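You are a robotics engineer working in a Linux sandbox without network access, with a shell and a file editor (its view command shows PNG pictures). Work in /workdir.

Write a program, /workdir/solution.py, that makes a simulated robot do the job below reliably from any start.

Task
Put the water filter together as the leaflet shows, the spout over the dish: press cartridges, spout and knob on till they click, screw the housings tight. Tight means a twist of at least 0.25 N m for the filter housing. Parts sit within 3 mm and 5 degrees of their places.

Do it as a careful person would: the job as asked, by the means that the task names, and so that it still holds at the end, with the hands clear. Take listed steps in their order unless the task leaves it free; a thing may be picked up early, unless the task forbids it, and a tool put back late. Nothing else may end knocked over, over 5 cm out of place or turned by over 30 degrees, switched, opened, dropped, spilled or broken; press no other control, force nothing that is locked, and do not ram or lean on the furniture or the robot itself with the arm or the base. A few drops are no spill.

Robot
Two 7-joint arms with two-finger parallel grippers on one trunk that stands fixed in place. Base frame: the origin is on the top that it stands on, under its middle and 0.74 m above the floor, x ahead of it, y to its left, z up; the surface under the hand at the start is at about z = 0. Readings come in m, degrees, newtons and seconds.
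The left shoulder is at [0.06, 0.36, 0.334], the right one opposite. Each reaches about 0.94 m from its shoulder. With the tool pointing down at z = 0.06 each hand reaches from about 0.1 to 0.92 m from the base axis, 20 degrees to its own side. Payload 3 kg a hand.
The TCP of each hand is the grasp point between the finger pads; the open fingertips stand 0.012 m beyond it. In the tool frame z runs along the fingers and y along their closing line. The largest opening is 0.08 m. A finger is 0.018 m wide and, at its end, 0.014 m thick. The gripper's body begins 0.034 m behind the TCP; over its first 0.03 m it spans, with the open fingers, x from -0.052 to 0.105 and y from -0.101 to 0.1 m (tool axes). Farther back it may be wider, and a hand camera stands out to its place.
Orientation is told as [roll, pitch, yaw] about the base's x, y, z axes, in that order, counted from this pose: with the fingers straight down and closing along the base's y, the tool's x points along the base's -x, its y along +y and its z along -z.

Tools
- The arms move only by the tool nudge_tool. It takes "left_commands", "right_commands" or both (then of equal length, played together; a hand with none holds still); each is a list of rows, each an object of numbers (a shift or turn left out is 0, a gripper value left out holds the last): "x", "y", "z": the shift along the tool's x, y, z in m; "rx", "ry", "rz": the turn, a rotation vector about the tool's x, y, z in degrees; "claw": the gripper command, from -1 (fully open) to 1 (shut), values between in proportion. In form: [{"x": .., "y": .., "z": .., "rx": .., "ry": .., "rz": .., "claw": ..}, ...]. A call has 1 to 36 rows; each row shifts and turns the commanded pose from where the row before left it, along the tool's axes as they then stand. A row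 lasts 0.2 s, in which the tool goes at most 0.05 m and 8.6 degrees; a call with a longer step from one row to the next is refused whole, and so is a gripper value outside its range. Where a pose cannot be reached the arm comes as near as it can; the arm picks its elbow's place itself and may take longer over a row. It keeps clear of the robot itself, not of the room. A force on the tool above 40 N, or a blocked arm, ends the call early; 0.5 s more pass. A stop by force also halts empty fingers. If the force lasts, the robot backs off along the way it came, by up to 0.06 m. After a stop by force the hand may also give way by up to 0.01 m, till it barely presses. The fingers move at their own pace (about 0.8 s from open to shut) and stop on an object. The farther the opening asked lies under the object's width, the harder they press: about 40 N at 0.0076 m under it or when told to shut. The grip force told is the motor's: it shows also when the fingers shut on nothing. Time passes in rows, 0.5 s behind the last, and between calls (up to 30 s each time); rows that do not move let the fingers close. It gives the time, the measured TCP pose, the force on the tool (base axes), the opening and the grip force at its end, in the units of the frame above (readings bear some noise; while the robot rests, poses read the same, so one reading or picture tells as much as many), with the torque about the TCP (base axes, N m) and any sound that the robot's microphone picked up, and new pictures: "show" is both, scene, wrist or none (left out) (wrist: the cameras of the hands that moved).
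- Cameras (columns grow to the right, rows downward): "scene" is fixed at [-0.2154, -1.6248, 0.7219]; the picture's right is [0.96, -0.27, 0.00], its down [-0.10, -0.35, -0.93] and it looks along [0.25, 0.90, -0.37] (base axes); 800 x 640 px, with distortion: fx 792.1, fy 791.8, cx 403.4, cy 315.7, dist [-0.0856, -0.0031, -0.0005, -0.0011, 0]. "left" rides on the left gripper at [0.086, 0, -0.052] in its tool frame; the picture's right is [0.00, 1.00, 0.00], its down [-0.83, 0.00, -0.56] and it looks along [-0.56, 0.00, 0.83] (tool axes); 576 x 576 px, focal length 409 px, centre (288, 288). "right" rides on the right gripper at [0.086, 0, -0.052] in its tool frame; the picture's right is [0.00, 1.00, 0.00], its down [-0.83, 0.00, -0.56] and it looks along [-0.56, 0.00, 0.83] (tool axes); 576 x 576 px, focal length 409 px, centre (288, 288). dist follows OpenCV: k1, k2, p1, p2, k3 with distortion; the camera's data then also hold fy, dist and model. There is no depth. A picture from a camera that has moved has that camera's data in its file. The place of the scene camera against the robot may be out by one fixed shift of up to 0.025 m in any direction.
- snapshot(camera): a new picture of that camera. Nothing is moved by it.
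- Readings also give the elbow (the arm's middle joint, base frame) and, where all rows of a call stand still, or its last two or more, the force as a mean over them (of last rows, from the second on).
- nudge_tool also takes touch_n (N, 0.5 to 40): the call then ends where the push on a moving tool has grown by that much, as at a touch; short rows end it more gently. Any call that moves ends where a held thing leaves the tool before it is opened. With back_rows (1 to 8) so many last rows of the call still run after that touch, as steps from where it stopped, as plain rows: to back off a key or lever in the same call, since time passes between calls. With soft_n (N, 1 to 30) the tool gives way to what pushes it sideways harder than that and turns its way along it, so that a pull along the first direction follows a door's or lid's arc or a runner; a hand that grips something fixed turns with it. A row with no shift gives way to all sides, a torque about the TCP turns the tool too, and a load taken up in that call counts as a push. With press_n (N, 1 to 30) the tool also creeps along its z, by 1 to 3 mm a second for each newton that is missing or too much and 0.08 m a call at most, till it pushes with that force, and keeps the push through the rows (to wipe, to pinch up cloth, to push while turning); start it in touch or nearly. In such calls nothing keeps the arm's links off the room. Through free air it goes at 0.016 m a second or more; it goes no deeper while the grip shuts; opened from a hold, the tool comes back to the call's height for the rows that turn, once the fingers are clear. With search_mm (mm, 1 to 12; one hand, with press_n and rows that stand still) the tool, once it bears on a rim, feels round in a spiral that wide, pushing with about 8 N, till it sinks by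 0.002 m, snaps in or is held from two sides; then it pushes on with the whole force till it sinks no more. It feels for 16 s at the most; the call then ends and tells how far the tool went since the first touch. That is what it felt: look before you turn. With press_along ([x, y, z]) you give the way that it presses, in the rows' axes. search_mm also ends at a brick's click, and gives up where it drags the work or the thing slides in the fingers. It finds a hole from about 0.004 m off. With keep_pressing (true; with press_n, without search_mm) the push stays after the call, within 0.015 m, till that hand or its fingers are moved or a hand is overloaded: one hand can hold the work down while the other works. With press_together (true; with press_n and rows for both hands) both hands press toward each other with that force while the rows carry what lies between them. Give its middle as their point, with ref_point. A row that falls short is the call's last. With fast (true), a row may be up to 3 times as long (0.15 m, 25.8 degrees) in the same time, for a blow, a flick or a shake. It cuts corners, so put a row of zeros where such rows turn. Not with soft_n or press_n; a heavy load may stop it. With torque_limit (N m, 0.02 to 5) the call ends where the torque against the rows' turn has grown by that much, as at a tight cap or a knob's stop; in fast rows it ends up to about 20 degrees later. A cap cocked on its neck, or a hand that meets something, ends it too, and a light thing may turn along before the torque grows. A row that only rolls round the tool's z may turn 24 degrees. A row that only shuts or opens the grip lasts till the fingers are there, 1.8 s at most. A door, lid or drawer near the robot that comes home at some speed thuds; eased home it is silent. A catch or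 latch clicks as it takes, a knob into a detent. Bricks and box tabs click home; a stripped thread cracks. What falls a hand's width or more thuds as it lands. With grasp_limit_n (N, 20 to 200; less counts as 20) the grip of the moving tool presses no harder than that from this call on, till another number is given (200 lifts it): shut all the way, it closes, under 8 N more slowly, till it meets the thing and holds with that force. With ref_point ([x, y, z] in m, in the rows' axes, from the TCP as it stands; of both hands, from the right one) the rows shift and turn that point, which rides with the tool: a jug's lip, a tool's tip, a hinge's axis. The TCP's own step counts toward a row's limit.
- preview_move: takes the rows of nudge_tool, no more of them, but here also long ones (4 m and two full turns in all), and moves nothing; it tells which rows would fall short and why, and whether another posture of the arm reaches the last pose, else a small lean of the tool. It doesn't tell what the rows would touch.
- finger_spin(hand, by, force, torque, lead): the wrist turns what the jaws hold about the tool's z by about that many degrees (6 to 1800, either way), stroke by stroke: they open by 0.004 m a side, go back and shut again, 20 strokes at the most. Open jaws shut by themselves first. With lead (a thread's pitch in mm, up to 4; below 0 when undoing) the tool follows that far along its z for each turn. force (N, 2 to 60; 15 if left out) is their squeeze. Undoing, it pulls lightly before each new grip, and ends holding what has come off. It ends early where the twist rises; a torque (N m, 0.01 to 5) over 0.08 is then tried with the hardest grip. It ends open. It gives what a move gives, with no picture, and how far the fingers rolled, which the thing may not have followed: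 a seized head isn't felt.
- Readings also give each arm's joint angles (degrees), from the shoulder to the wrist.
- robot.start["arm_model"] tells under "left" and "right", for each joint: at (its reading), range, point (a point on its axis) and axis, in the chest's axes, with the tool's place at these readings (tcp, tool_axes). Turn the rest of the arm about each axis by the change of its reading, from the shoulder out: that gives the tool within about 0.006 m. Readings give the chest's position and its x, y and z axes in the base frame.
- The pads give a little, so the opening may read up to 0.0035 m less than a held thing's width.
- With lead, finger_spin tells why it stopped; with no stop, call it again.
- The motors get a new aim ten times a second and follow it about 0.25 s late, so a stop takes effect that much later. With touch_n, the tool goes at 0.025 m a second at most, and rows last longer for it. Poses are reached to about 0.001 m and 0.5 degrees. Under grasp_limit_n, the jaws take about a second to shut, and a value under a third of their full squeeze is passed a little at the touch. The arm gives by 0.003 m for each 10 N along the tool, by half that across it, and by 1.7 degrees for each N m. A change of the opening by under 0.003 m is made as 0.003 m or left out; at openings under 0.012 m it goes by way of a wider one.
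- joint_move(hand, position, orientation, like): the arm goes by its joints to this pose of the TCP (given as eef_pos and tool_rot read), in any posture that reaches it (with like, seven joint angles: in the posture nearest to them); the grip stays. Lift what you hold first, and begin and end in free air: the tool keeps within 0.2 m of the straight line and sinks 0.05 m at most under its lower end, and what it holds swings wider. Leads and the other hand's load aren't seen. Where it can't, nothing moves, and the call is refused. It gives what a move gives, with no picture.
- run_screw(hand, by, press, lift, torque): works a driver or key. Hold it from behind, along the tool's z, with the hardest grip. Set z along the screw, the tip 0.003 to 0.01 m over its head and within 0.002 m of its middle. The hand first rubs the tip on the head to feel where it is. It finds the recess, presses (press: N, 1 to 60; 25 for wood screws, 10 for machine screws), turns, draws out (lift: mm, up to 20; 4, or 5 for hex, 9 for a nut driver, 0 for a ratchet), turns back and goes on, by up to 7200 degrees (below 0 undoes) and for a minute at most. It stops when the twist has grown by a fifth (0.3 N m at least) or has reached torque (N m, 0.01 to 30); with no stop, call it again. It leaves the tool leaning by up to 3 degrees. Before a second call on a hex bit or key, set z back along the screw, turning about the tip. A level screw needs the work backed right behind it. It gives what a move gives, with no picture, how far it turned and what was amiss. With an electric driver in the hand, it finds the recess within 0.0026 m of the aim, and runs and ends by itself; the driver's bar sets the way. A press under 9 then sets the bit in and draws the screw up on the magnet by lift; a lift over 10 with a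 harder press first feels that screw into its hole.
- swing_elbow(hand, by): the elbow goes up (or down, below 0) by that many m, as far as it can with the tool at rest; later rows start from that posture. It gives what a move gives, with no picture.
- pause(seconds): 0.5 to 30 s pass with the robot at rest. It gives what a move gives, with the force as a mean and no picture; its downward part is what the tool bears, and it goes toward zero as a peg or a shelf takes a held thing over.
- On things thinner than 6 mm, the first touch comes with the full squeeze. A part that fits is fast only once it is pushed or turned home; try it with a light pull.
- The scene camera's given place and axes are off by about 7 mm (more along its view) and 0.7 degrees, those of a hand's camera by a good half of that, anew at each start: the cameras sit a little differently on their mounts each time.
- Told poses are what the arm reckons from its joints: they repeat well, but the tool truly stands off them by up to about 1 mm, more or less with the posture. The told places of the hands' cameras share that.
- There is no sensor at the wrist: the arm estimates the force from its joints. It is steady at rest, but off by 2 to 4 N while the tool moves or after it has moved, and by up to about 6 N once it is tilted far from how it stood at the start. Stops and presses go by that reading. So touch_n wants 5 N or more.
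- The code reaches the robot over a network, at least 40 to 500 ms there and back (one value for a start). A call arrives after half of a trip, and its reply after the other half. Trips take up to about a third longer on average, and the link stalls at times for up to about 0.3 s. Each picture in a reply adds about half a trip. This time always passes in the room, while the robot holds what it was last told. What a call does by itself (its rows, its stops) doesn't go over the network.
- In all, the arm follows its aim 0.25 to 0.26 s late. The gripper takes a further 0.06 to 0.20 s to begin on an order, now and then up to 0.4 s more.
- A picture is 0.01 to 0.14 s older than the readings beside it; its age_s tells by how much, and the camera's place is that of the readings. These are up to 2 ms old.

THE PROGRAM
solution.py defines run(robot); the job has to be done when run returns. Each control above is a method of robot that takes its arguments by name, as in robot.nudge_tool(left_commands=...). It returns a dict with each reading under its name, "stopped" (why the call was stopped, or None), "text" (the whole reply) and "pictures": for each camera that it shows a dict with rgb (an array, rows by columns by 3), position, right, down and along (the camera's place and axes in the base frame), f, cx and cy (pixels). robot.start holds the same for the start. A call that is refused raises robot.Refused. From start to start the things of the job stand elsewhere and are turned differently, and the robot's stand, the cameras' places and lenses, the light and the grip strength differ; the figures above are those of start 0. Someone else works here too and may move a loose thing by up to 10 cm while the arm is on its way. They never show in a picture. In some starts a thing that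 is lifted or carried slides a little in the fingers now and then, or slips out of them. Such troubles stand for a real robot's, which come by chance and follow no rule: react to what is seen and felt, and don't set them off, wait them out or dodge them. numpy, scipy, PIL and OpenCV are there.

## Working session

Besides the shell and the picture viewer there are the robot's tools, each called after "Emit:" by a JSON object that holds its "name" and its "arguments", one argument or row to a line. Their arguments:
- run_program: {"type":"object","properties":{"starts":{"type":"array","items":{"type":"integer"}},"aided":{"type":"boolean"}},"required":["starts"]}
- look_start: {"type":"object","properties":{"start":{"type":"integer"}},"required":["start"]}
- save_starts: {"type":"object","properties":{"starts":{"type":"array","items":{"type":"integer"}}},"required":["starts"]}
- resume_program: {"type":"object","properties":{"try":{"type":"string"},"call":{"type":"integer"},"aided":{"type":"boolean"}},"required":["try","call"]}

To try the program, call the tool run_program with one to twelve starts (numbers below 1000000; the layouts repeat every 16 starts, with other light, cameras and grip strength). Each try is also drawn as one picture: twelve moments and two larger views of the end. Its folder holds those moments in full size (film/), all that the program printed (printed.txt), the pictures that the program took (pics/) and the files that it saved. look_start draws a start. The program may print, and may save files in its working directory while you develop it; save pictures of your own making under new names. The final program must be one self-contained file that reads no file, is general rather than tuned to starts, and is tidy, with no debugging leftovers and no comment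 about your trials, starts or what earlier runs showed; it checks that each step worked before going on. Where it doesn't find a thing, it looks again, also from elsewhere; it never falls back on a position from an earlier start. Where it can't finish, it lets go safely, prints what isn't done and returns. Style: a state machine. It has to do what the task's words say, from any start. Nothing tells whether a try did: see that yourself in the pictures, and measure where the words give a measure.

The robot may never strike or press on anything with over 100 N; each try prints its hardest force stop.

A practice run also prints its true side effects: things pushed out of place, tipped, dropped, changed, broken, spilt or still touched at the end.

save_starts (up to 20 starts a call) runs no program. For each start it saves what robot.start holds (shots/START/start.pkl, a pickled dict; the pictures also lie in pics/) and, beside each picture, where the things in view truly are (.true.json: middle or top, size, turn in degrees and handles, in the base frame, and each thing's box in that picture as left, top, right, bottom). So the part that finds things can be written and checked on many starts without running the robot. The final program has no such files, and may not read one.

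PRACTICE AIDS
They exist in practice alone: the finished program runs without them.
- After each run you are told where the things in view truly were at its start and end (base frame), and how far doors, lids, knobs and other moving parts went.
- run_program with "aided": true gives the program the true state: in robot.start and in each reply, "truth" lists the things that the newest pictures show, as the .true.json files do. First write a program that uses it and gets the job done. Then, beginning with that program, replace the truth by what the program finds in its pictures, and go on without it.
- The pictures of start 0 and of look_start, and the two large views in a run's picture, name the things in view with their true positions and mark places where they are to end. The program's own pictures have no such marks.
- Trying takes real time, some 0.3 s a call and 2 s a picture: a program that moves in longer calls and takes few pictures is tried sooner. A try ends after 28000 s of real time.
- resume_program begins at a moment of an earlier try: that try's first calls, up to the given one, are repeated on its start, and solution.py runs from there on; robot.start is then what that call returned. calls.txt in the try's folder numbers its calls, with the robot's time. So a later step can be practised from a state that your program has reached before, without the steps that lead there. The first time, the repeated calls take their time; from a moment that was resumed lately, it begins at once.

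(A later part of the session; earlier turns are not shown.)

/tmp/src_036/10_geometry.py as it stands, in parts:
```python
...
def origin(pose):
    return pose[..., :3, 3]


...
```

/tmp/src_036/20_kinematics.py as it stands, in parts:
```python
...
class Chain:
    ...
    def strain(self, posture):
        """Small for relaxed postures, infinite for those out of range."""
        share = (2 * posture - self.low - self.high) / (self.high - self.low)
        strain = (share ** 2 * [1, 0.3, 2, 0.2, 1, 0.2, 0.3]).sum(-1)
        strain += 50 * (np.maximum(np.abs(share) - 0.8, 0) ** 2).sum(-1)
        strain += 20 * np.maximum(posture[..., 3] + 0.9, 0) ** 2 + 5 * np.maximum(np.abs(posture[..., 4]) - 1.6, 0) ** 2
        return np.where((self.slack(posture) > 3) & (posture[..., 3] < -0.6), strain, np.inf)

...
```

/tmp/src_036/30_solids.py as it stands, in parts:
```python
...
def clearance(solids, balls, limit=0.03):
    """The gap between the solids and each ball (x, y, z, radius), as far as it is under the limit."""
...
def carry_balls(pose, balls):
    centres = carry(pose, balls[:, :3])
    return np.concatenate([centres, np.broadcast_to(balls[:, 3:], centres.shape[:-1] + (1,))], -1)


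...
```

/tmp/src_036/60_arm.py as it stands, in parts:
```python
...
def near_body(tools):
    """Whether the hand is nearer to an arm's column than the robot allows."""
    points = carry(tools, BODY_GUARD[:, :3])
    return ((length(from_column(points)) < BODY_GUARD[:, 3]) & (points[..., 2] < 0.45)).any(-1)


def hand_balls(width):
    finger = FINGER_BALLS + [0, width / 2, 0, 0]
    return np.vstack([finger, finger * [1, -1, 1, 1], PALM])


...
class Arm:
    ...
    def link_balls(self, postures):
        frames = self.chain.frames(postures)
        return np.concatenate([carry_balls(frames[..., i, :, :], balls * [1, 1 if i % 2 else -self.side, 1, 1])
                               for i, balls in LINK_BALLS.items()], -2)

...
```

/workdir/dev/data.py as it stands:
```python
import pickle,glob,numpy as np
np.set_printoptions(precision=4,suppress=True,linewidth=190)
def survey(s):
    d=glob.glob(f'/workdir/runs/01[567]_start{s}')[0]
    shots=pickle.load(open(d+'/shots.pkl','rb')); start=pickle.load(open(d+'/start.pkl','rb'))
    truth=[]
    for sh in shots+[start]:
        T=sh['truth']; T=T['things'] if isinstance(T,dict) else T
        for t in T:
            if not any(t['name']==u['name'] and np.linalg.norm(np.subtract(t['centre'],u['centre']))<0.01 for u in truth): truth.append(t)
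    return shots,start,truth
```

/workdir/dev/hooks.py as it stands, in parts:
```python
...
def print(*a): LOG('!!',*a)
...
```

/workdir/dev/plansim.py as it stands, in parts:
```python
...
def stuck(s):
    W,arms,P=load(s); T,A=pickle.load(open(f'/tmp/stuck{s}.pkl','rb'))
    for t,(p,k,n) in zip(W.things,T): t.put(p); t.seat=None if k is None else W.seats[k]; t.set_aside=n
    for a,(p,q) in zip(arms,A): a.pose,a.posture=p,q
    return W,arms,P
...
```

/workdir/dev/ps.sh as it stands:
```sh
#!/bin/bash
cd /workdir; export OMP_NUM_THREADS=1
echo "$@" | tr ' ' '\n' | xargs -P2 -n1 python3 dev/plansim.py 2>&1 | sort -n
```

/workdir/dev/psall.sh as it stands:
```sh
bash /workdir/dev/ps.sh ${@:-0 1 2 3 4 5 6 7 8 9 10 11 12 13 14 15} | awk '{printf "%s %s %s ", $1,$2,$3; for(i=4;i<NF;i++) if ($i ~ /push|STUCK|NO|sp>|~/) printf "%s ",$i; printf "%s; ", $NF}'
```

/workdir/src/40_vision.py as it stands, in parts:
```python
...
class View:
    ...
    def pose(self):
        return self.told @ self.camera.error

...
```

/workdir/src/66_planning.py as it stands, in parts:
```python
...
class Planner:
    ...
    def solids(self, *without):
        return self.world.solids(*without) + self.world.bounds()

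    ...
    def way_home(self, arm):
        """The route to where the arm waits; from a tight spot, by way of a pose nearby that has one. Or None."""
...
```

```bash
cd /workdir; cat src/00_head.py src/10_geometry.py src/60_arm.py; sed -n 60,70p src/50_finding.py; sed -n 98,104p src/50_finding.py
```

```text
"""Puts a three-stage water filter together with two arms."""
import itertools
import math
from dataclasses import dataclass, replace
from enum import Enum, auto
from functools import cached_property, partial

import cv2
import numpy as np
from scipy.ndimage import map_coordinates
from scipy.spatial import ConvexHull
from scipy.spatial.transform import Rotation
# ---------------------------------------------------------------------------
# Poses: 4 x 4 matrices in the base frame; leading axes hold whole batches.
# ---------------------------------------------------------------------------
UP = np.array([0.0, 0.0, 1.0])
TOOL_DOWN = np.diag([-1.0, 1.0, -1.0, 1.0])


def shift(x=0.0, y=0.0, z=0.0):
    offset = np.stack(np.broadcast_arrays(x, y, z), -1)
    pose = np.tile(np.eye(4), offset.shape[:-1] + (1, 1))
    pose[..., :3, 3] = offset
    return pose


def spin(axis, angle):
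    """A turn about the x, y or z axis (0, 1, 2), in radians."""
    angle = np.asarray(angle, float)
    i, j = (axis + 1) % 3, (axis + 2) % 3
    pose = np.tile(np.eye(4), angle.shape + (1, 1))
    pose[..., i, i] = pose[..., j, j] = np.cos(angle)
    pose[..., j, i] = np.sin(angle)
    pose[..., i, j] = -np.sin(angle)
    return pose


def turn(axis, degrees):
    return spin(axis, np.radians(degrees))


def make_pose(place, rotation):
    pose = shift(*np.moveaxis(np.asarray(place, float), -1, 0))
    pose[..., :3, :3] = rotation
    return pose


def small_motion(six):
    """The pose that shifts by the first three numbers and turns by the last three."""
    return make_pose(six[:3], Rotation.from_rotvec(six[3:]).as_matrix())


def invert(pose):
    back = np.swapaxes(pose[..., :3, :3], -1, -2)
    return make_pose(-(back @ pose[..., :3, 3:])[..., 0], back)


def carry(pose, points):
    return points @ np.swapaxes(pose[..., :3, :3], -1, -2) + pose[..., None, :3, 3]


def moved(pose, offset):
    return shift(*np.moveaxis(np.asarray(offset, float), -1, 0)) @ pose


def origin(pose):
    return pose[..., :3, 3]


def length(vector):
    return np.sqrt((vector * vector).sum(-1))


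def unit(vector):
    return vector / np.maximum(length(vector), 1e-12)[..., None]


def wrap(angle):
    return (angle + np.pi) % (2 * np.pi) - np.pi


def turn_between(start, end):
    """The rotation vector from one pose to the other, in the axes of the first."""
    change = np.swapaxes(start[..., :3, :3], -1, -2) @ end[..., :3, :3]
    return Rotation.from_matrix(change.reshape(-1, 3, 3)).as_rotvec().reshape(change.shape[:-1])


def differ(first, second, distance, degrees):
    return (length(origin(first) - origin(second)) > distance
            or np.degrees(length(turn_between(first, second))) > degrees)


def line(start, end, step=0.03, degrees=7.0):
    """Evenly spaced poses on the straight way, without the start."""
    rotation, offset = turn_between(start, end), origin(end) - origin(start)
    count = max(1, math.ceil(length(offset) / step), math.ceil(np.degrees(length(rotation)) / degrees))
    share = np.arange(1, count + 1)[:, None] / count
    return make_pose(origin(start) + share * offset,
                     start[:3, :3] @ Rotation.from_rotvec(share * rotation).as_matrix())


def polyline(corners, step=0.03, degrees=7.0):
    return np.concatenate([line(a, b, step, degrees) for a, b in zip(corners, corners[1:])])


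def grid(*axes):
    """Every combination of the given values, as one flat array for each axis."""
    return [a.ravel() for a in np.meshgrid(*axes, indexing="ij")]
# ---------------------------------------------------------------------------
# One arm: its body, its readings and its moves.
# ---------------------------------------------------------------------------
class Halt(Exception):
    """A move didn't go as planned; the text tells how."""


PALM = np.vstack([
    balls_at((-0.012, 0.012), np.linspace(-0.095, 0.095, 11), -0.042, 0.011),
    balls_at(0, np.linspace(-0.08, 0.08, 5), -0.075, 0.031), balls_at(0, (-0.065, 0.065), -0.128, 0.034),
    [(-0.04, 0, -0.064, 0.022), (0.094, 0, -0.064, 0.026), (0.06, 0, -0.08, 0.015)],
    balls_at(0, 0, (-0.13, -0.17, -0.21, -0.25), 0.05)])
FINGER_BALLS = np.vstack([
    balls_at((-0.008, 0.008), (0.001, 0.013), 0.011, 0.001), balls_at((-0.004, 0.004), (0.005, 0.009), 0.006, 0.005),
    [(0, 0.007, -0.003, 0.009), (0, 0.01, -0.014, 0.01), (0, 0.014, -0.026, 0.013)]])
# The right arm's links; the left arm is its mirror image.
LINK_BALLS = {
    2: np.array([(0, 0, -0.1, 0.065), (0.0825, 0.055, 0, 0.065), (0.0825, -0.055, 0, 0.065)]),
    3: np.array([(-0.0825, 0.09, 0, 0.065)]),
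    4: np.array([(0, 0, -0.23, 0.065), (0, 0.05, -0.16, 0.05), (0, 0.08, -0.08, 0.04), (0, 0.07, 0, 0.055)]),
    5: np.array([(0, 0, 0, 0.058), (0.05, 0.01, 0, 0.055)])}
# How far these points of the hand stay from the middle of an arm's column.
BODY_GUARD = np.vstack([balls_at(0, (-0.055, 0, 0.055), -0.055, 0.157), balls_at(0, 0, (-0.14, -0.2), 0.16),
                        balls_at(0.086, 0, -0.052, 0.118)])


def near_body(tools):
    """Whether the hand is nearer to an arm's column than the robot allows."""
    points = carry(tools, BODY_GUARD[:, :3])
    return ((length(from_column(points)) < BODY_GUARD[:, 3]) & (points[..., 2] < 0.45)).any(-1)


def hand_balls(width):
    finger = FINGER_BALLS + [0, width / 2, 0, 0]
    return np.vstack([finger, finger * [1, -1, 1, 1], PALM])


def tips_height(tools, width):
    balls = carry_balls(tools, hand_balls(width)[:-len(PALM)])
    return (balls[..., 2] - balls[..., 3]).min(-1)


class Arm:
    def __init__(self, robot, hand):
        self.robot, self.hand, self.side = robot, hand, 1 if hand == "left" else -1
        self.chain = Chain(robot.start["arm_model"][hand], np.array(robot.start["chest position"]))
        self.camera, self.clicked, self.stuck = Camera(), False, False
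        self.park = shift(0.25, 0.72 * self.side, 0.46) @ turn(2, 50 * self.side) @ TOOL_DOWN
        self.read(robot.start)

    def read(self, reply):
        rotation = Rotation.from_euler("xyz", reply[f"{self.hand}_tool_rot"], degrees=True).as_matrix()
        self.pose = make_pose(reply[f"{self.hand}_eef_pos"], rotation) @ TOOL_DOWN
        self.posture = self.chain.posture(np.array(reply[f"{self.hand}_joint angles"]))
        self.width = reply[f"{self.hand}_width"]
        heard = reply.get("text", "").partition("heard:")[2].partition("\n")[0]
        if "snap" in heard or "pop" in heard:
            self.clicked = heard.rfind("snap") > heard.rfind("pop")
        return reply

    @property
    def parked(self):
        return length(origin(self.pose) - origin(self.park)) < 0.05

    def easiest(self, pose):
        postures = self.chain.solve(pose)
        return postures[self.chain.strain(postures).argmin()]

    def link_balls(self, postures):
        frames = self.chain.frames(postures)
        return np.concatenate([carry_balls(frames[..., i, :, :], balls * [1, 1 if i % 2 else -self.side, 1, 1])
                               for i, balls in LINK_BALLS.items()], -2)

    def rows(self, poses):
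        steps = invert(np.concatenate([self.pose[None], poses[:-1]])) @ poses
        numbers = np.hstack([origin(steps), np.degrees(turn_between(np.eye(4), steps))])
        return [dict(zip(("x", "y", "z", "rx", "ry", "rz"), row)) for row in numbers.tolist()]

    def nudge(self, rows, **options):
        return self.read(self.robot.nudge_tool(**{f"{self.hand}_commands": rows}, **options))

    def in_reach(self, poses, *onward):
        """Asks the robot whether the arm can follow the poses without meeting its own body."""
        marks = np.unique(np.linspace(0, len(poses) - 1, 24).round().astype(int))
        reply = self.robot.preview_move(**{f"{self.hand}_commands": self.rows(np.array([*poses[marks], *onward]))})
        return "every row is in reach" in reply["text"]

    def travel(self, poses, exactly=True):
        rows = self.rows(np.concatenate([line(self.pose, poses[0], 0.048, 8.4), poses[1:]])) + [{}, {}]
        for first in range(0, len(rows), 36):
            reply = self.nudge(rows[first:first + 36])
            if reply["stopped"]:
                raise Halt(reply["stopped"])
        if exactly and differ(self.pose, poses[-1], 0.012, 3.5):
            raise Halt("the arm fell short")

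    def go(self, pose, step=0.03):
        self.travel(line(self.pose, pose, step))

    def rise(self, height):
        self.go(moved(self.pose, height * UP))

    def follow(self, route, *onward):
        """Takes the route, after making sure that the arm can go on to the poses behind it."""
        for leg in route.legs:
            last = leg is route.legs[-1]
            if last and route.hop is not None:
                stages = math.ceil(np.abs(route.hop - self.posture).max())
                for posture in np.linspace(self.posture, route.hop, stages + 1)[1:]:
                    self.hop(posture)
            if not self.in_reach(leg, *onward * last):
                raise Halt("the way is out of reach")
            self.travel(leg)

    def hop(self, posture):
        """Changes to another posture, high above the table."""
        pose = self.chain.tool(posture)
        angles = Rotation.from_matrix((pose @ TOOL_DOWN)[:3, :3]).as_euler("xyz", degrees=True)
        reply = self.robot.joint_move(hand=self.hand, position=origin(pose).tolist(), orientation=angles.tolist(),
                                      like=self.chain.readings(posture).tolist())
        if self.read(reply)["stopped"]:
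            raise Halt(reply["stopped"])

    def feel(self, pose, step=0.01, force=7):
        """Moves to the pose or until the hand meets something. Returns how far it fell short."""
        step = max(step, length(origin(pose) - origin(self.pose)) / 30)
        self.nudge(self.rows(line(self.pose, pose, step)), touch_n=force)
        return float(length(origin(pose) - origin(self.pose)))

    def press(self, force, **options):
        """Presses straight down, then takes most of the strain off the arm again."""
        self.nudge([{}] * 8, press_n=force, press_along=(-UP @ self.pose[:3, :3]).tolist(), **options)
        if not options:
            self.nudge(self.rows(moved(self.pose, 0.0002 * force * UP)[None]))

    def twist(self, degrees, torque):
        """Turns a housing along its thread. Returns how far, and whether it stopped at that torque."""
        lead = math.copysign(3, degrees)
        text = self.read(self.robot.finger_spin(hand=self.hand, by=degrees, force=15, torque=torque, lead=lead))["text"]
        return float(text.partition("fingers rolled:")[2].split()[0]), "rose to the torque" in text

    def grip(self, width, seconds=0.2):
        """Opens or shuts the fingers, and waits so long."""
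        self.nudge([{"claw": float(np.clip(1 - width / 0.04, -1, 1))}] + [{}] * round(seconds / 0.2))

    def holds(self, width):
        return self.width > 0.002 and abs(self.width - width) < 0.0045

    def look(self):
        picture = self.robot.snapshot(camera=self.hand)["pictures"][self.hand]
        return View(picture, self.camera, self.pose, self.width)
            left, right, near, far = region
            size = math.ceil((far - near) / self.cell), math.ceil((right - left) / self.cell)
            plane = np.array([[0, self.cell, left], [self.cell, 0, near], [0, 0, height], [0, 0, 1]])
            total = 0
            for view, cue, ground in zip(self.views, self.cues, self.grounds):
                lens = np.array([[view.focal, 0, view.centre[0]], [0, view.focal, view.centre[1]], [0, 0, 1]])
                warp, bare = lens @ invert(view.pose)[:3] @ plane, ground <= (BARE_DECK if height > DECK else BARE_TABLE)
                pair = cv2.warpPerspective(np.dstack([cue * bare, bare]), warp, size,
                                           flags=cv2.INTER_LINEAR | cv2.WARP_INVERSE_MAP)
                rows, columns = np.indices(pair.shape[:2])
                depth = warp[2, 0] * columns + warp[2, 1] * rows + warp[2, 2]
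        return [pose for score, pose in sorted(found, key=lambda peak: -peak[0]) if score > 0.25]

    def likeness(self, pose, solids):
        """From 0 to 2: how far the outline, on bare ground, runs along edges and parts the shape's look from the rest."""
        score = total = 0
        for view, cue, ground in zip(self.views, self.cues, self.grounds):
            _, pixels, normals, creased = visible_outline(view, self.shape, pose, solids)
```

```bash
cd /workdir; time bash dev/psall.sh
```

```text
0 35s/4 24 Rsp>aside Lkn!; 1 25s/3 21 Lsp~| Rkn!; 2 35s/7 23 Lbl>push51 Lgr>push211 Rkn!; 3 31s/5 23 Lsp>aside Lkn!; 4 37s/4 24 Rho~>aside Lsp>push61 Lsp>aside Lkn!; 5 30s/7 23 Rgr>push51 Rkn!; 6 25s/4 21 Lsp>aside Lbl~| Lkn^!; 7 34s/4 23 Lho~>aside Lkn!; 8 57s/29 23 Lwh>push271 Rkn!; 9 27s/4 22 Rsp>aside Rkn!; 10 43s/11 25 Rwh^>push51 Lkn!; 11 90s/32 23 Lwh>push131 Lkn!; 12 24s/2 21 Rsp>aside Lkn!; 13 38s/22 9 Lwh~| STUCK cartridge; 14 27s/4 21 Rkn!; 15 21s/2 22 Rsp>aside Rkn!; 
real	4m54.401s
user	9m40.480s
sys	0m2.371s
```

```bash
cd /workdir; cat dev/ps.sh; cat dev/plansim.py; bash dev/ps.sh 13
```

```text
#!/bin/bash
cd /workdir; export OMP_NUM_THREADS=1
echo "$@" | tr ' ' '\n' | xargs -P2 -n1 python3 dev/plansim.py 2>&1 | sort -n
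import sys; sys.path.insert(0,'/workdir/dev')
from lib import *
import time,pickle
class R: pass
def load(s):
    shots,start,truth=survey(s); r=R(); r.start=start
    arms=[Arm(r,h) for h in('left','right')]
    for a in arms:
        a.pose=a.park; Q=a.chain.solve(a.park); a.posture=Q[a.chain.strain(Q).argmin()]
    W=World()
    for th,p in zip(W.things,pickle.load(open(f'/workdir/dev/world{s}.pkl','rb'))): th.put(p)
    t=[t for t in truth if 'dish' in t['name']][0]
    W.parts[-2].put(shift(*t['centre'][:2]))
    return W,arms,Planner(W,arms)
def dump(s,W,arms):
    pickle.dump(([(t.pose,None if t.seat is None else W.seats.index(t.seat),t.set_aside) for t in W.things],[(a.pose,a.posture) for a in arms]),open(f'/tmp/stuck{s}.pkl','wb'))
def stuck(s):
    W,arms,P=load(s); T,A=pickle.load(open(f'/tmp/stuck{s}.pkl','rb'))
    for t,(p,k,n) in zip(W.things,T): t.put(p); t.seat=None if k is None else W.seats[k]; t.set_aside=n
    for a,(p,q) in zip(arms,A): a.pose,a.posture=p,q
    return W,arms,P
def top(W,extra=(),sc=700):
    im=np.full((int(0.9*sc),int(1.3*sc),3),255,np.uint8)
    px=lambda P: np.round(np.stack([(0.65-P[:,1])*sc,(0.8-P[:,0])*sc],-1)).astype(np.int32)
    for s in TRUNK: cv2.polylines(im,[cv2.convexHull(px(s.corners))],True,(150,150,150),1)
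    col={'red':(0,0,255),'green':(0,160,0),'blue':(255,0,0),'white':(0,160,200),'black':(0,0,0),'busy':(128,0,128),'wood':(0,100,150)}
    for t in W.things:
        for s in t.solids: cv2.polylines(im,[cv2.convexHull(px(s.corners))],True,col[t.shape.cue],1,cv2.LINE_AA)
        if t in W.parts and t.pose is not None: cv2.circle(im,tuple(px(origin(t.pose)[None])[0]),2,(0,0,255),-1)
    for B in extra:
        for b,q in zip(B,px(B)): cv2.circle(im,tuple(q),max(1,int(b[3]*sc)),(0,140,255),1,cv2.LINE_AA)
    return im
def sim(s,verbose=False,given=None,until=None):
    W,arms,P=given or load(s); log=[]; t0=time.time(); worst=0
    def settle(a,posture,frm,to): a.posture=a.chain.follow(posture,line(frm,to,0.02))[-1]; a.pose=to
    while W.open_seats() and len(log)<(12 if until else 45) and not (until and until.seat):
        t=time.time(); plan=P.next_plan(); worst=max(worst,time.time()-t)
        if not plan: log.append('STUCK '+','.join(p.shape.name for p in W.due())); dump(s,W,arms); break
        a=plan.arm; part=plan.part; tag=a.hand[0].upper()+part.shape.name[:2]
        for o in arms:
            if o is not a and length(origin(o.pose)-origin(o.park))>0.05:
                rt=P.way_home(o)
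                if rt is None: log.append('NOPARK'); dump(s+100,W,arms); Q=o.chain.solve(o.park); o.posture=Q[o.chain.strain(Q).argmin()]
                else: o.posture=rt.posture
                o.pose=o.park
        if plan.route.hop is not None: tag+='^'
        if isinstance(plan,Push):
            part.put(slid(part,plan.offset-(0.016 if part.shape is SPOUT else 0.006)*unit(plan.offset))); part.set_aside+=1
            settle(a,plan.route.posture,plan.tool,moved(plan.tool,plan.offset+APPROACH*UP)); log.append(tag+'>push%.0f'%(length(plan.offset)*1000)); continue
        pick=plan.tool; settle(a,plan.route.posture,pick,moved(pick,APPROACH*UP))
        sol=P.solids(part); hold=plan.grip.tool
        found=P.carry_route(a,part,hold,plan.grip,plan.target,P.placings(a,part,hold,plan.grip,plan.target,sol),sol)
        if not found: log.append(tag+' NOCARRY'); break
        place,rt=found
        if rt.hop is not None: tag+='~'
        settle(a,rt.posture,place@hold,backed(place@hold,0.05))
        was=upright(part.pose)
        if plan.target.seat: part.seat=plan.target.seat; part.put(W.seat_pose(part.seat)); tag+='!'
        else:
            part.put(place)
            if upright(place) and not was: tag+='|'
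            else: tag+='>aside'; part.set_aside+=1
        if verbose: print(tag,'grip',origin(hold).round(3),'tilt',round(math.degrees(math.acos(-hold[2,2]))),'cost %.1f'%plan.grip.cost,'open %.3f'%plan.opening,'to',origin(place).round(2),'route %.1f %.1f'%(plan.route.cost,rt.cost),'top %.2f'%max(l[:,2,3].max() for l in rt.legs),'q',np.degrees(a.posture).round())
        log.append(tag)
    if until: return log
    print(s-16,'%.0fs/%.0f'%(time.time()-t0,worst),len(log),' '.join(log),flush=True)
    return W,arms,P
if __name__=='__main__':
    v='-v' in sys.argv
    for s in [int(x) for x in sys.argv[1:] if x!='-v']: sim(s+16,v)
def st(s,key):
    W,arms,P=load(s); T,A=pickle.load(open(f'/tmp/stuck{key}.pkl','rb'))
    for t,(p,k,n) in zip(W.things,T): t.put(p); t.seat=None if k is None else W.seats[k]; t.set_aside=n
    for a,(p,q) in zip(arms,A): a.pose,a.posture=p,q
    return W,arms,P
13 38s/21 9 Rse! Rse! Rse! Rho^>aside Lbl>aside Lbl^| Lbl! Lwh~| STUCK white cartridge,green cartridge
```

```bash
cd /workdir; diff keep/src_037b/66_planning.py src/66_planning.py; diff keep/src_037b/70_job.py src/70_job.py; cat dev/why.py; cat dev/upend.py
```

```text
159c159
<                 costs += 2 * (near & (length(turn_between(failed, tools)) < 0.4))
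---
>                 costs += near * np.where(length(turn_between(failed, tools)) < 0.4, 2.4, 0.6)
237,244c237,255
<         """The target of setting the part down in the open in one of these ways (pose, cost), best its head near."""
<         spots = self.spots(part, room, solids)
<         places = np.reshape([moved(HEADINGS @ lie, spot) for spot, _ in spots for lie, _ in lies], (-1, 4, 4))
<         costs = np.repeat([cost + extra for _, cost in spots for _, extra in lies], len(HEADINGS))
<         if part.shape is not SPOUT:
<             head_away = (places[:, :3, 2] * unit(from_column(origin(places)))).sum(1)
<             costs = costs + 2 * np.maximum(head_away + 0.3, 0)
<         return Target(places, costs, 0.035)
---
>         """The target of setting the part down in the open in one of these ways (pose, cost)."""
>         spots, places, costs = self.spots(part, room, solids), [], []
>         for lie, extra in lies:
>             places.append(np.reshape([moved(HEADINGS @ lie, spot) for spot, _ in spots], (-1, 4, 4)))
>             costs.append(np.repeat([cost + extra for _, cost in spots], len(HEADINGS)))
>             if spots and abs(lie[2, 2]) < 0.2:
>                 costs[-1] += 2 * self.upending(part, lie, places[-1], solids + self.world.ghosts(part))
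>         return Target(np.concatenate(places), np.concatenate(costs), 0.035)
> 
>     def upending(self, part, lie, places, solids):
>         """A cost for how awkward it would be to stand the part up from each of these places."""
>         grips = [grip for grip in GRIPS[part.shape]
>                  if grip.stands and 0.15 < -grip.tool[2, 2] < 0.72 and (lie @ grip.tool)[2, 2] < -0.6]
>         grips = sorted(grips, key=lambda grip: grip.cost)[:6]
>         tools = np.concatenate([places @ grip.tool for grip in grips])
>         costs = np.repeat([3 * max(0.45 + grip.tool[2, 2], 0) for grip in grips], len(places))
>         costs = costs + tightness(hand_balls(grips[0].openings[0]), tools, solids, from_above(APPROACH))
>         costs = [arm_costs(arm, tools, costs, solids, len(tools)) for arm in self.arms]
>         return np.minimum(np.reshape(costs, (-1, len(places))).min(0), 6)
157a158,159
>         for part in self.world.parts:
>             part.set_aside = min(part.set_aside, 1)
import sys; sys.path.insert(0,'/workdir/dev')
from plansim import *
def why(P,part,target,without=()):
    sol=P.solids(part,*without); grips=[g for g in GRIPS[part.shape] if g.fits or not target.seat]
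    pk=P.picks(part,grips,sol)
    if not pk: print('  no picks'); return
    for a in P.arms:
        c=arm_costs(a,pk[1],pk[3],sol,250); out=[]
        for i in sorted(set(pk[0][np.isfinite(c)])):
            g=grips[i]; pl=P.placings(a,part,g.tool,g,target,sol); cc=np.where(pk[0]==i,c,np.inf); k=cc.argmin()
            rt=P.route(a,moved(pk[1][k],APPROACH*UP),pk[1][k],hand_balls(pk[2][k]),sol+part.solids) if np.isfinite(pl).any() else 0
            out.append('%.0f/%d f%.1f p%.1f %s'%(g.tool[2,3]*1000,round(math.degrees(math.acos(-g.tool[2,2]))),cc[k],pl.min(),'' if rt==0 else 'R' if rt else 'noR'))
        print('  ',a.hand,len(pk[0]),' | '.join(out[:10]))
if __name__=='__main__':
    ims=[]
    for s in sys.argv[1:]:
        W,arms,P=stuck(int(s)+16); ims.append(top(W,sc=600))
        for part in W.due():
            print(s,part.shape.name,part.middle.round(3),part.pose[:3,2].round(2),'overlap %.4f'%W.overlap(part,part.pose))
            T=P.at_seat(W.seats_for(part)[0]) if upright(part.pose) else P.on_table(part,[(UPRIGHT,0)],0.065,P.solids(part))
            why(P,part,T)
    tile(ims,2)
import sys; sys.path.insert(0,'/workdir/dev')
from rv import *
import time
k=int(sys.argv[1])
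v,W,part,arms,P=getplanner('039_start122',79)
for p in W.loose(): p.put(None)
for a in arms: a.pose=a.park; a.posture=a.easiest(a.park)
part=[p for p in W.parts if p.shape is (CARTRIDGES[0],HOUSING)[k]][0]; H=np.arange(0,360,30)
print(part.shape.name,'  ',' '.join('%6d'%h for h in H))
for x,y in ((0.39,0.35),(0.39,0.45),(0.33,0.55),(0.47,0.5),(0.55,0.5),(0.19,0.05),(0.27,0.11),(0.39,-0.39),(0.5,-0.35)):
    out=[]; d=from_column(np.array([x,y,0])); a0=math.degrees(math.atan2(d[1],d[0]))
    for h in H:
        part.put(moved(turn(2,a0+h)@part.shape.lying,np.array([x,y,0]))); part.set_aside=1
        pl=P.advance(part)
        out.append('  --  ' if pl is None else '%s%2.0f%s%s'%(pl.arm.hand[0],pl.route.cost+pl.onward.cost,'h' if pl.route.hop is not None else ' ','H' if pl.onward.hop is not None else ' ')+' ')
    print('%.2f %5.2f r%.2f'%(x,y,length(d)),' '.join(out),flush=True)
```

```bash
cd /workdir; bash dev/ps.sh "13" ; OMP_NUM_THREADS=1 python3 dev/why.py 13; cat dev/lib.py | head -60
```

```text
13 37s/21 9 Rse! Rse! Rse! Rho^>aside Lbl>aside Lbl^| Lbl! Lwh~| STUCK white cartridge,green cartridge
13 white cartridge [0.57  0.47  0.042] [0. 0. 1.] overlap -0.0000
   left 94 52/0 f0.1 p0.4 noR | 67/0 f1.6 p0.3 noR | 67/20 f2.2 p0.3 noR | 67/20 f2.1 p0.2 noR
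   right 94 
13 green cartridge [0.2   0.471 0.017] [-0.73 -0.68  0.  ] overlap -0.0000
   left 25 30/120 f4.6 pinf  | 30/120 f3.6 pinf  | 16/120 f3.1 pinf  | 16/120 f3.3 pinf  | 16/132 f2.1 pinf  | 8/140 f2.6 pinf  | 2/140 f3.6 pinf 
   right 25 
import sys,glob,os
sys.path.insert(0,'/workdir/dev')
from data import *
for f in sorted(glob.glob('/workdir/src/*.py')): exec(compile(open(f).read().replace('        part.put(found)\n','        self.debug=[(best,found)]; part.put(found)\n'),f,'exec'))
def tool_of(st,h): return make_pose(st[h+'_eef_pos'],Rotation.from_euler('xyz',st[h+'_tool_rot'],degrees=True).as_matrix())@TOOL_DOWN
def views_of(shots,cams=None):
    cams=cams or {'left':Camera(),'right':Camera()}; out=[]
    for sh in shots:
        h,p=next(iter(sh['pictures'].items())); v=View(p,cams[h],tool_of(sh['state'],h),sh['state'][h+'_width']); v.hand=h; out.append(v)
    return out,cams
def crop(v,c,half,scale,pts=(),cols=((0,0,255),(0,255,255),(0,255,0),(255,0,255))):
    u=v.project(np.array([c],float))[0]; M=np.array([[-scale,0,(u[0]+half)*scale],[0,-scale,(u[1]+half)*scale]])
    im=cv2.warpAffine(v.rgb[...,::-1].copy(),M,(int(2*half*scale),)*2,flags=cv2.INTER_CUBIC)
    for P,col in zip(pts,cols):
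        if len(P):
            for q in v.project(P)@M[:,:2].T+M[:,2]:
                if np.abs(q).max()<1e4: cv2.circle(im,tuple(np.round(q*16).astype(int)),10,col,-1,cv2.LINE_AA,4)
    return im
def tile(ims,cols,out='/workdir/v/a.png'):
    H=max(a.shape[0] for a in ims);W=max(a.shape[1] for a in ims); o=np.zeros((H*((len(ims)+cols-1)//cols),W*cols,3),np.uint8)
    for i,a in enumerate(ims):
        if a.ndim==2: a=cv2.cvtColor(np.clip(a*255,0,255).astype(np.uint8),cv2.COLOR_GRAY2BGR)
        o[i//cols*H:i//cols*H+a.shape[0],i%cols*W:i%cols*W+a.shape[1]]=a
    cv2.imwrite(out,o)
def calibrated(s):
    import pickle
    cal=pickle.load(open('/workdir/dev/cal.pkl','rb'))
    shots,start,truth=survey(s); views,cams=views_of(shots)
    for h in cams: cams[h].error=cal[s][1][h]; cams[h].calibrated=True
    return views,cal[s][0],truth,start,shots
def wire(v,solids,im=None,col=(0,255,255)):
    im=v.rgb[...,::-1].copy() if im is None else im
    for s in solids:
        if (carry(invert(v.pose),s.corners)[:,2]>0.01).all():
            cv2.polylines(im,[cv2.convexHull(np.round(v.project(s.corners)).astype(np.int32))],True,col,1,cv2.LINE_AA)
    return im
```

```bash
cd /workdir; cat src/62_routes.py; cat > /tmp/t13.py <<'E'
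import sys; sys.path.insert(0,'/workdir/dev')
from plansim import *
W,arms,P=stuck(29)
a=arms[0]
print(origin(a.pose),a.pose[:3,2],np.degrees(a.posture).round(),a.chain.strain(a.posture))
sol=P.solids()
print('hand',clearance(sol,carry_balls(a.pose,hand_balls(a.width))).min(),'links',clearance(sol,a.link_balls(a.posture)).min(), near_body(a.pose[None]))
rt=P.way_home(a); print(rt and (len(rt.legs),rt.cost,rt.hop))
E
OMP_NUM_THREADS=1 python3 /tmp/t13.py
```

```text
# ---------------------------------------------------------------------------
# Routes: up, round the shoulder and down again, as low as is safe.
# ---------------------------------------------------------------------------
LEVELS = (0.0, 0.16, 0.24, 0.33, 0.43)
APPROACH, RETREAT = 0.06, 0.05


@dataclass
class Route:
    """Legs are rows of poses. A posture between two legs is taken by a move of the joints."""
    legs: list
    posture: np.ndarray
    cost: float
    hop: np.ndarray = None


def backed(tool, distance):
    return tool @ shift(z=-distance)


def raised(pose, level):
    return moved(pose, np.maximum(0.0, level - pose[..., 2, 3:]) * UP)


def in_the_open(pose, level):
    """The pose raised to the level, and drawn away from a shoulder that it is near and from the trunk."""
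    wrist = (origin(pose) - 0.1 * pose[..., :3, 2]) * [1, 1, 0]
    away = from_column(wrist)
    aside = np.maximum(0.0, 0.3 - length(away))[..., None] * unit(unit(away) + [0.5, 0, 0])
    forward = np.maximum(0.0, 0.18 - length(wrist + aside))[..., None] * [1, 0, 0]
    return moved(raised(pose, level), aside + 2 * forward)


def heading_and_lean(pose):
    rotation = Rotation.from_matrix((pose @ TOOL_DOWN)[:3, :3])
    heading = 2 * math.atan2(*rotation.as_quat()[2:])
    return heading, (Rotation.from_rotvec(-heading * UP) * rotation).as_rotvec()


def arc(start, end, centre, swing, count):
    """Poses that go round the centre while the tool's heading changes by the swing."""
    share = np.linspace(0, 1, count + 1)[1:]
    first, last = (complex(*(origin(pose) - centre)[:2]) for pose in (start, end))
    radius, angle = abs(first) + share * (abs(last) - abs(first)), np.angle(first) + share * np.angle(last / first)
    (heading, lean), (_, last_lean) = heading_and_lean(start), heading_and_lean(end)
    leans = Rotation.from_rotvec(lean + share[:, None] * (last_lean - lean)).as_matrix()
    places = shift(centre[0] + radius * np.cos(angle), centre[1] + radius * np.sin(angle),
                   start[2, 3] + share * (end[2, 3] - start[2, 3]))
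    return places @ spin(2, heading + share * swing) @ make_pose(np.zeros((count, 3)), leans) @ TOOL_DOWN


def straight(start, end, count):
    return moved(start, np.linspace(0, 1, count + 1)[1:, None] * (origin(end) - origin(start)))


def detours(pose):
    """The shifts that a way from this pose may begin with: none, or out from under the shoulders."""
    if pose[0, 3] > 0.3 or pose[2, 3] > 0.25:
        return [np.zeros(3)]
    ahead = unit([0.4, 0, 0] - origin(pose) * [1, 1, 0])
    return [distance * ahead + rise * UP for distance, rise in ((0, 0), (0.08, 0.015), (0.15, 0.03), (0.1, 0.12))]


def way_up(pose, level, detour):
    """Eleven poses from this one up into the open."""
    corner = moved(pose, detour)
    return np.concatenate([[pose], straight(pose, corner, 3), straight(corner, in_the_open(corner, level), 7)])


def thinned(poses):
    """As few of the poses behind the first as the longest rows allow."""
    kept = [poses[0]]
    for before, pose, following in zip(poses, poses[1:], poses[2:]):
        bends = length(unit(origin(following) - origin(pose)) - unit(origin(pose) - origin(before))) > 0.3
        if bends or differ(kept[-1], following, 0.046, 8):
            kept.append(pose)
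    return polyline(kept + [poses[-1]], 0.047, 8.2)


def follow_clear(arm, posture, paths, balls, solids, margins, wanted=-1.0):
    """Follows each path from the posture.

    Returns the postures and a cost: infinite where the arm leaves its range or comes
    nearer to the solids than the margins, else growing as it comes nearer than is wanted.
    """
    postures = arm.chain.follow(np.broadcast_to(posture, paths.shape[:-3] + (7,)), paths)
    slack = arm.chain.slack(postures).min(-1)
    good = (slack > min(3.0, arm.chain.slack(np.asarray(posture)).min() - 1)) & (postures[..., 3].max(-1) < -0.5)
    good &= ~near_body(paths[:, 2:]).any(-1)
    costs = np.full(len(paths), np.inf)
    if good.any():
        gaps = clearance(solids, carry_balls(paths[good], balls)).min(-1)
        link_gaps = clearance(solids, arm.link_balls(postures[good])).min(-1)
        clear = (gaps > margins) & (link_gaps > np.minimum(link_gaps[:, :1] - 0.005, 0))
        costs[good] = np.where(clear, 60 * np.maximum(wanted - np.minimum(gaps, link_gaps), 0), np.inf).sum(-1)
    return postures, costs


def find_route(arm, start, posture, entry, end, balls, solids):
    """A way from the start to the entry from which the arm can go on straight to the end, or None."""
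    shortest = wrap(heading_and_lean(entry)[0] - heading_and_lean(start)[0])
    first_gap = clearance(solids, carry_balls(start, balls)).min()
    levels = [level for level in LEVELS if level == 0 or level > min(start[2, 3], entry[2, 3])]
    onward = np.concatenate([straight(entry, end, 3), straight(end, backed(end, RETREAT), 2)])
    sidesteps = list(itertools.product(detours(start), detours(entry)))
    swings = shortest, shortest - math.copysign(2 * np.pi, shortest)
    for group, swing in itertools.product(filter(None, (sidesteps[:1], sidesteps[1:])), swings):
        choices = [(level, *pair) for level in levels for pair in group]
        count = 3 + math.ceil(max(abs(swing) / 0.12, length(origin(entry) - origin(start)) / 0.025,
                                  length(turn_between(start, entry)) / 0.1))
        ends = [(way_up(start, level, out), way_up(entry, level, back)) for level, out, back in choices]
        paths = np.array([[*up[1:], *arc(up[-1], down[-1], arm.chain.shoulder, swing, count), *down[-2::-1], *onward]
                          for up, down in ends])
        margins = np.repeat([min(first_gap, 0) - 0.002, 0.002, 0, -1], [10, count, 10, 5])
        wanted = np.repeat([-1, 0.02, -1], [10, count, 15])
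        postures, costs = follow_clear(arm, posture, paths, balls, solids, margins, wanted)
        costs += arm.chain.strain(postures[:, -5:]).max(1) + 0.15 * abs(swing)
        costs += [2 * (level + length(out) + length(back)) for level, out, back in choices]
        best = costs.argmin()
        if np.isfinite(costs[best]):
            return Route([thinned(np.concatenate([[start], paths[best, :-5]]))], postures[best, -3], costs[best])
    return None


def find_hop(arm, start, posture, entry, end, balls, solids):
    """A way that takes the best posture for the end high above the table, or None."""
    first_gap = clearance(solids, carry_balls(start, balls)).min()
    ups = np.stack([way_up(start, level, detour) for level in LEVELS[:2:-1] for detour in detours(start)])
    rises, blocked = follow_clear(arm, posture, ups[:, 1:], balls, solids, min(first_gap, 0) - 0.002)
    if blocked.all():
        return None
    up, risen = ups[blocked.argmin()], rises[blocked.argmin(), -1]
    postures = arm.chain.solve(end)
    clear = clearance(solids, arm.link_balls(np.nan_to_num(postures))).min(-1) > 0
    strains = np.where(clear, arm.chain.strain(postures), np.inf)
    best = np.argsort(strains)[:min(12, np.isfinite(strains).sum())]
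    for detour in detours(entry) if len(best) else ():
        down = way_up(entry, LEVELS[-1], detour)
        back = np.concatenate([[end, backed(end, RETREAT), end], straight(end, entry, 3), down[1:]])
        margins = np.repeat([-1, 0], [6, 10])
        tops, blocked = follow_clear(arm, postures[best], np.stack([back] * len(best)), balls, solids, margins)
        for i in np.flatnonzero(blocked == 0):
            swing = np.linspace(risen, tops[i, -1], 24)
            tools = arm.chain.tool(swing)
            gaps = clearance(solids, np.concatenate([carry_balls(tools, balls), arm.link_balls(swing)[:, 4:]], 1))
            if gaps.min() > 0.025 and not near_body(tools).any():
                return Route([thinned(up), thinned(down[::-1])], postures[best[i]], strains[best[i]] + 2, tops[i, -1])
    return None
[0.596  0.5151 0.069 ] [-0.5   -0.866 -0.   ] [ 35.  86. -10. -37. -38.  44. -40.] 2.106634204788924
hand 0.007000000000000013 links 0.02993304261404644 [False]
(2, np.float64(1.156434214373731), None)
```

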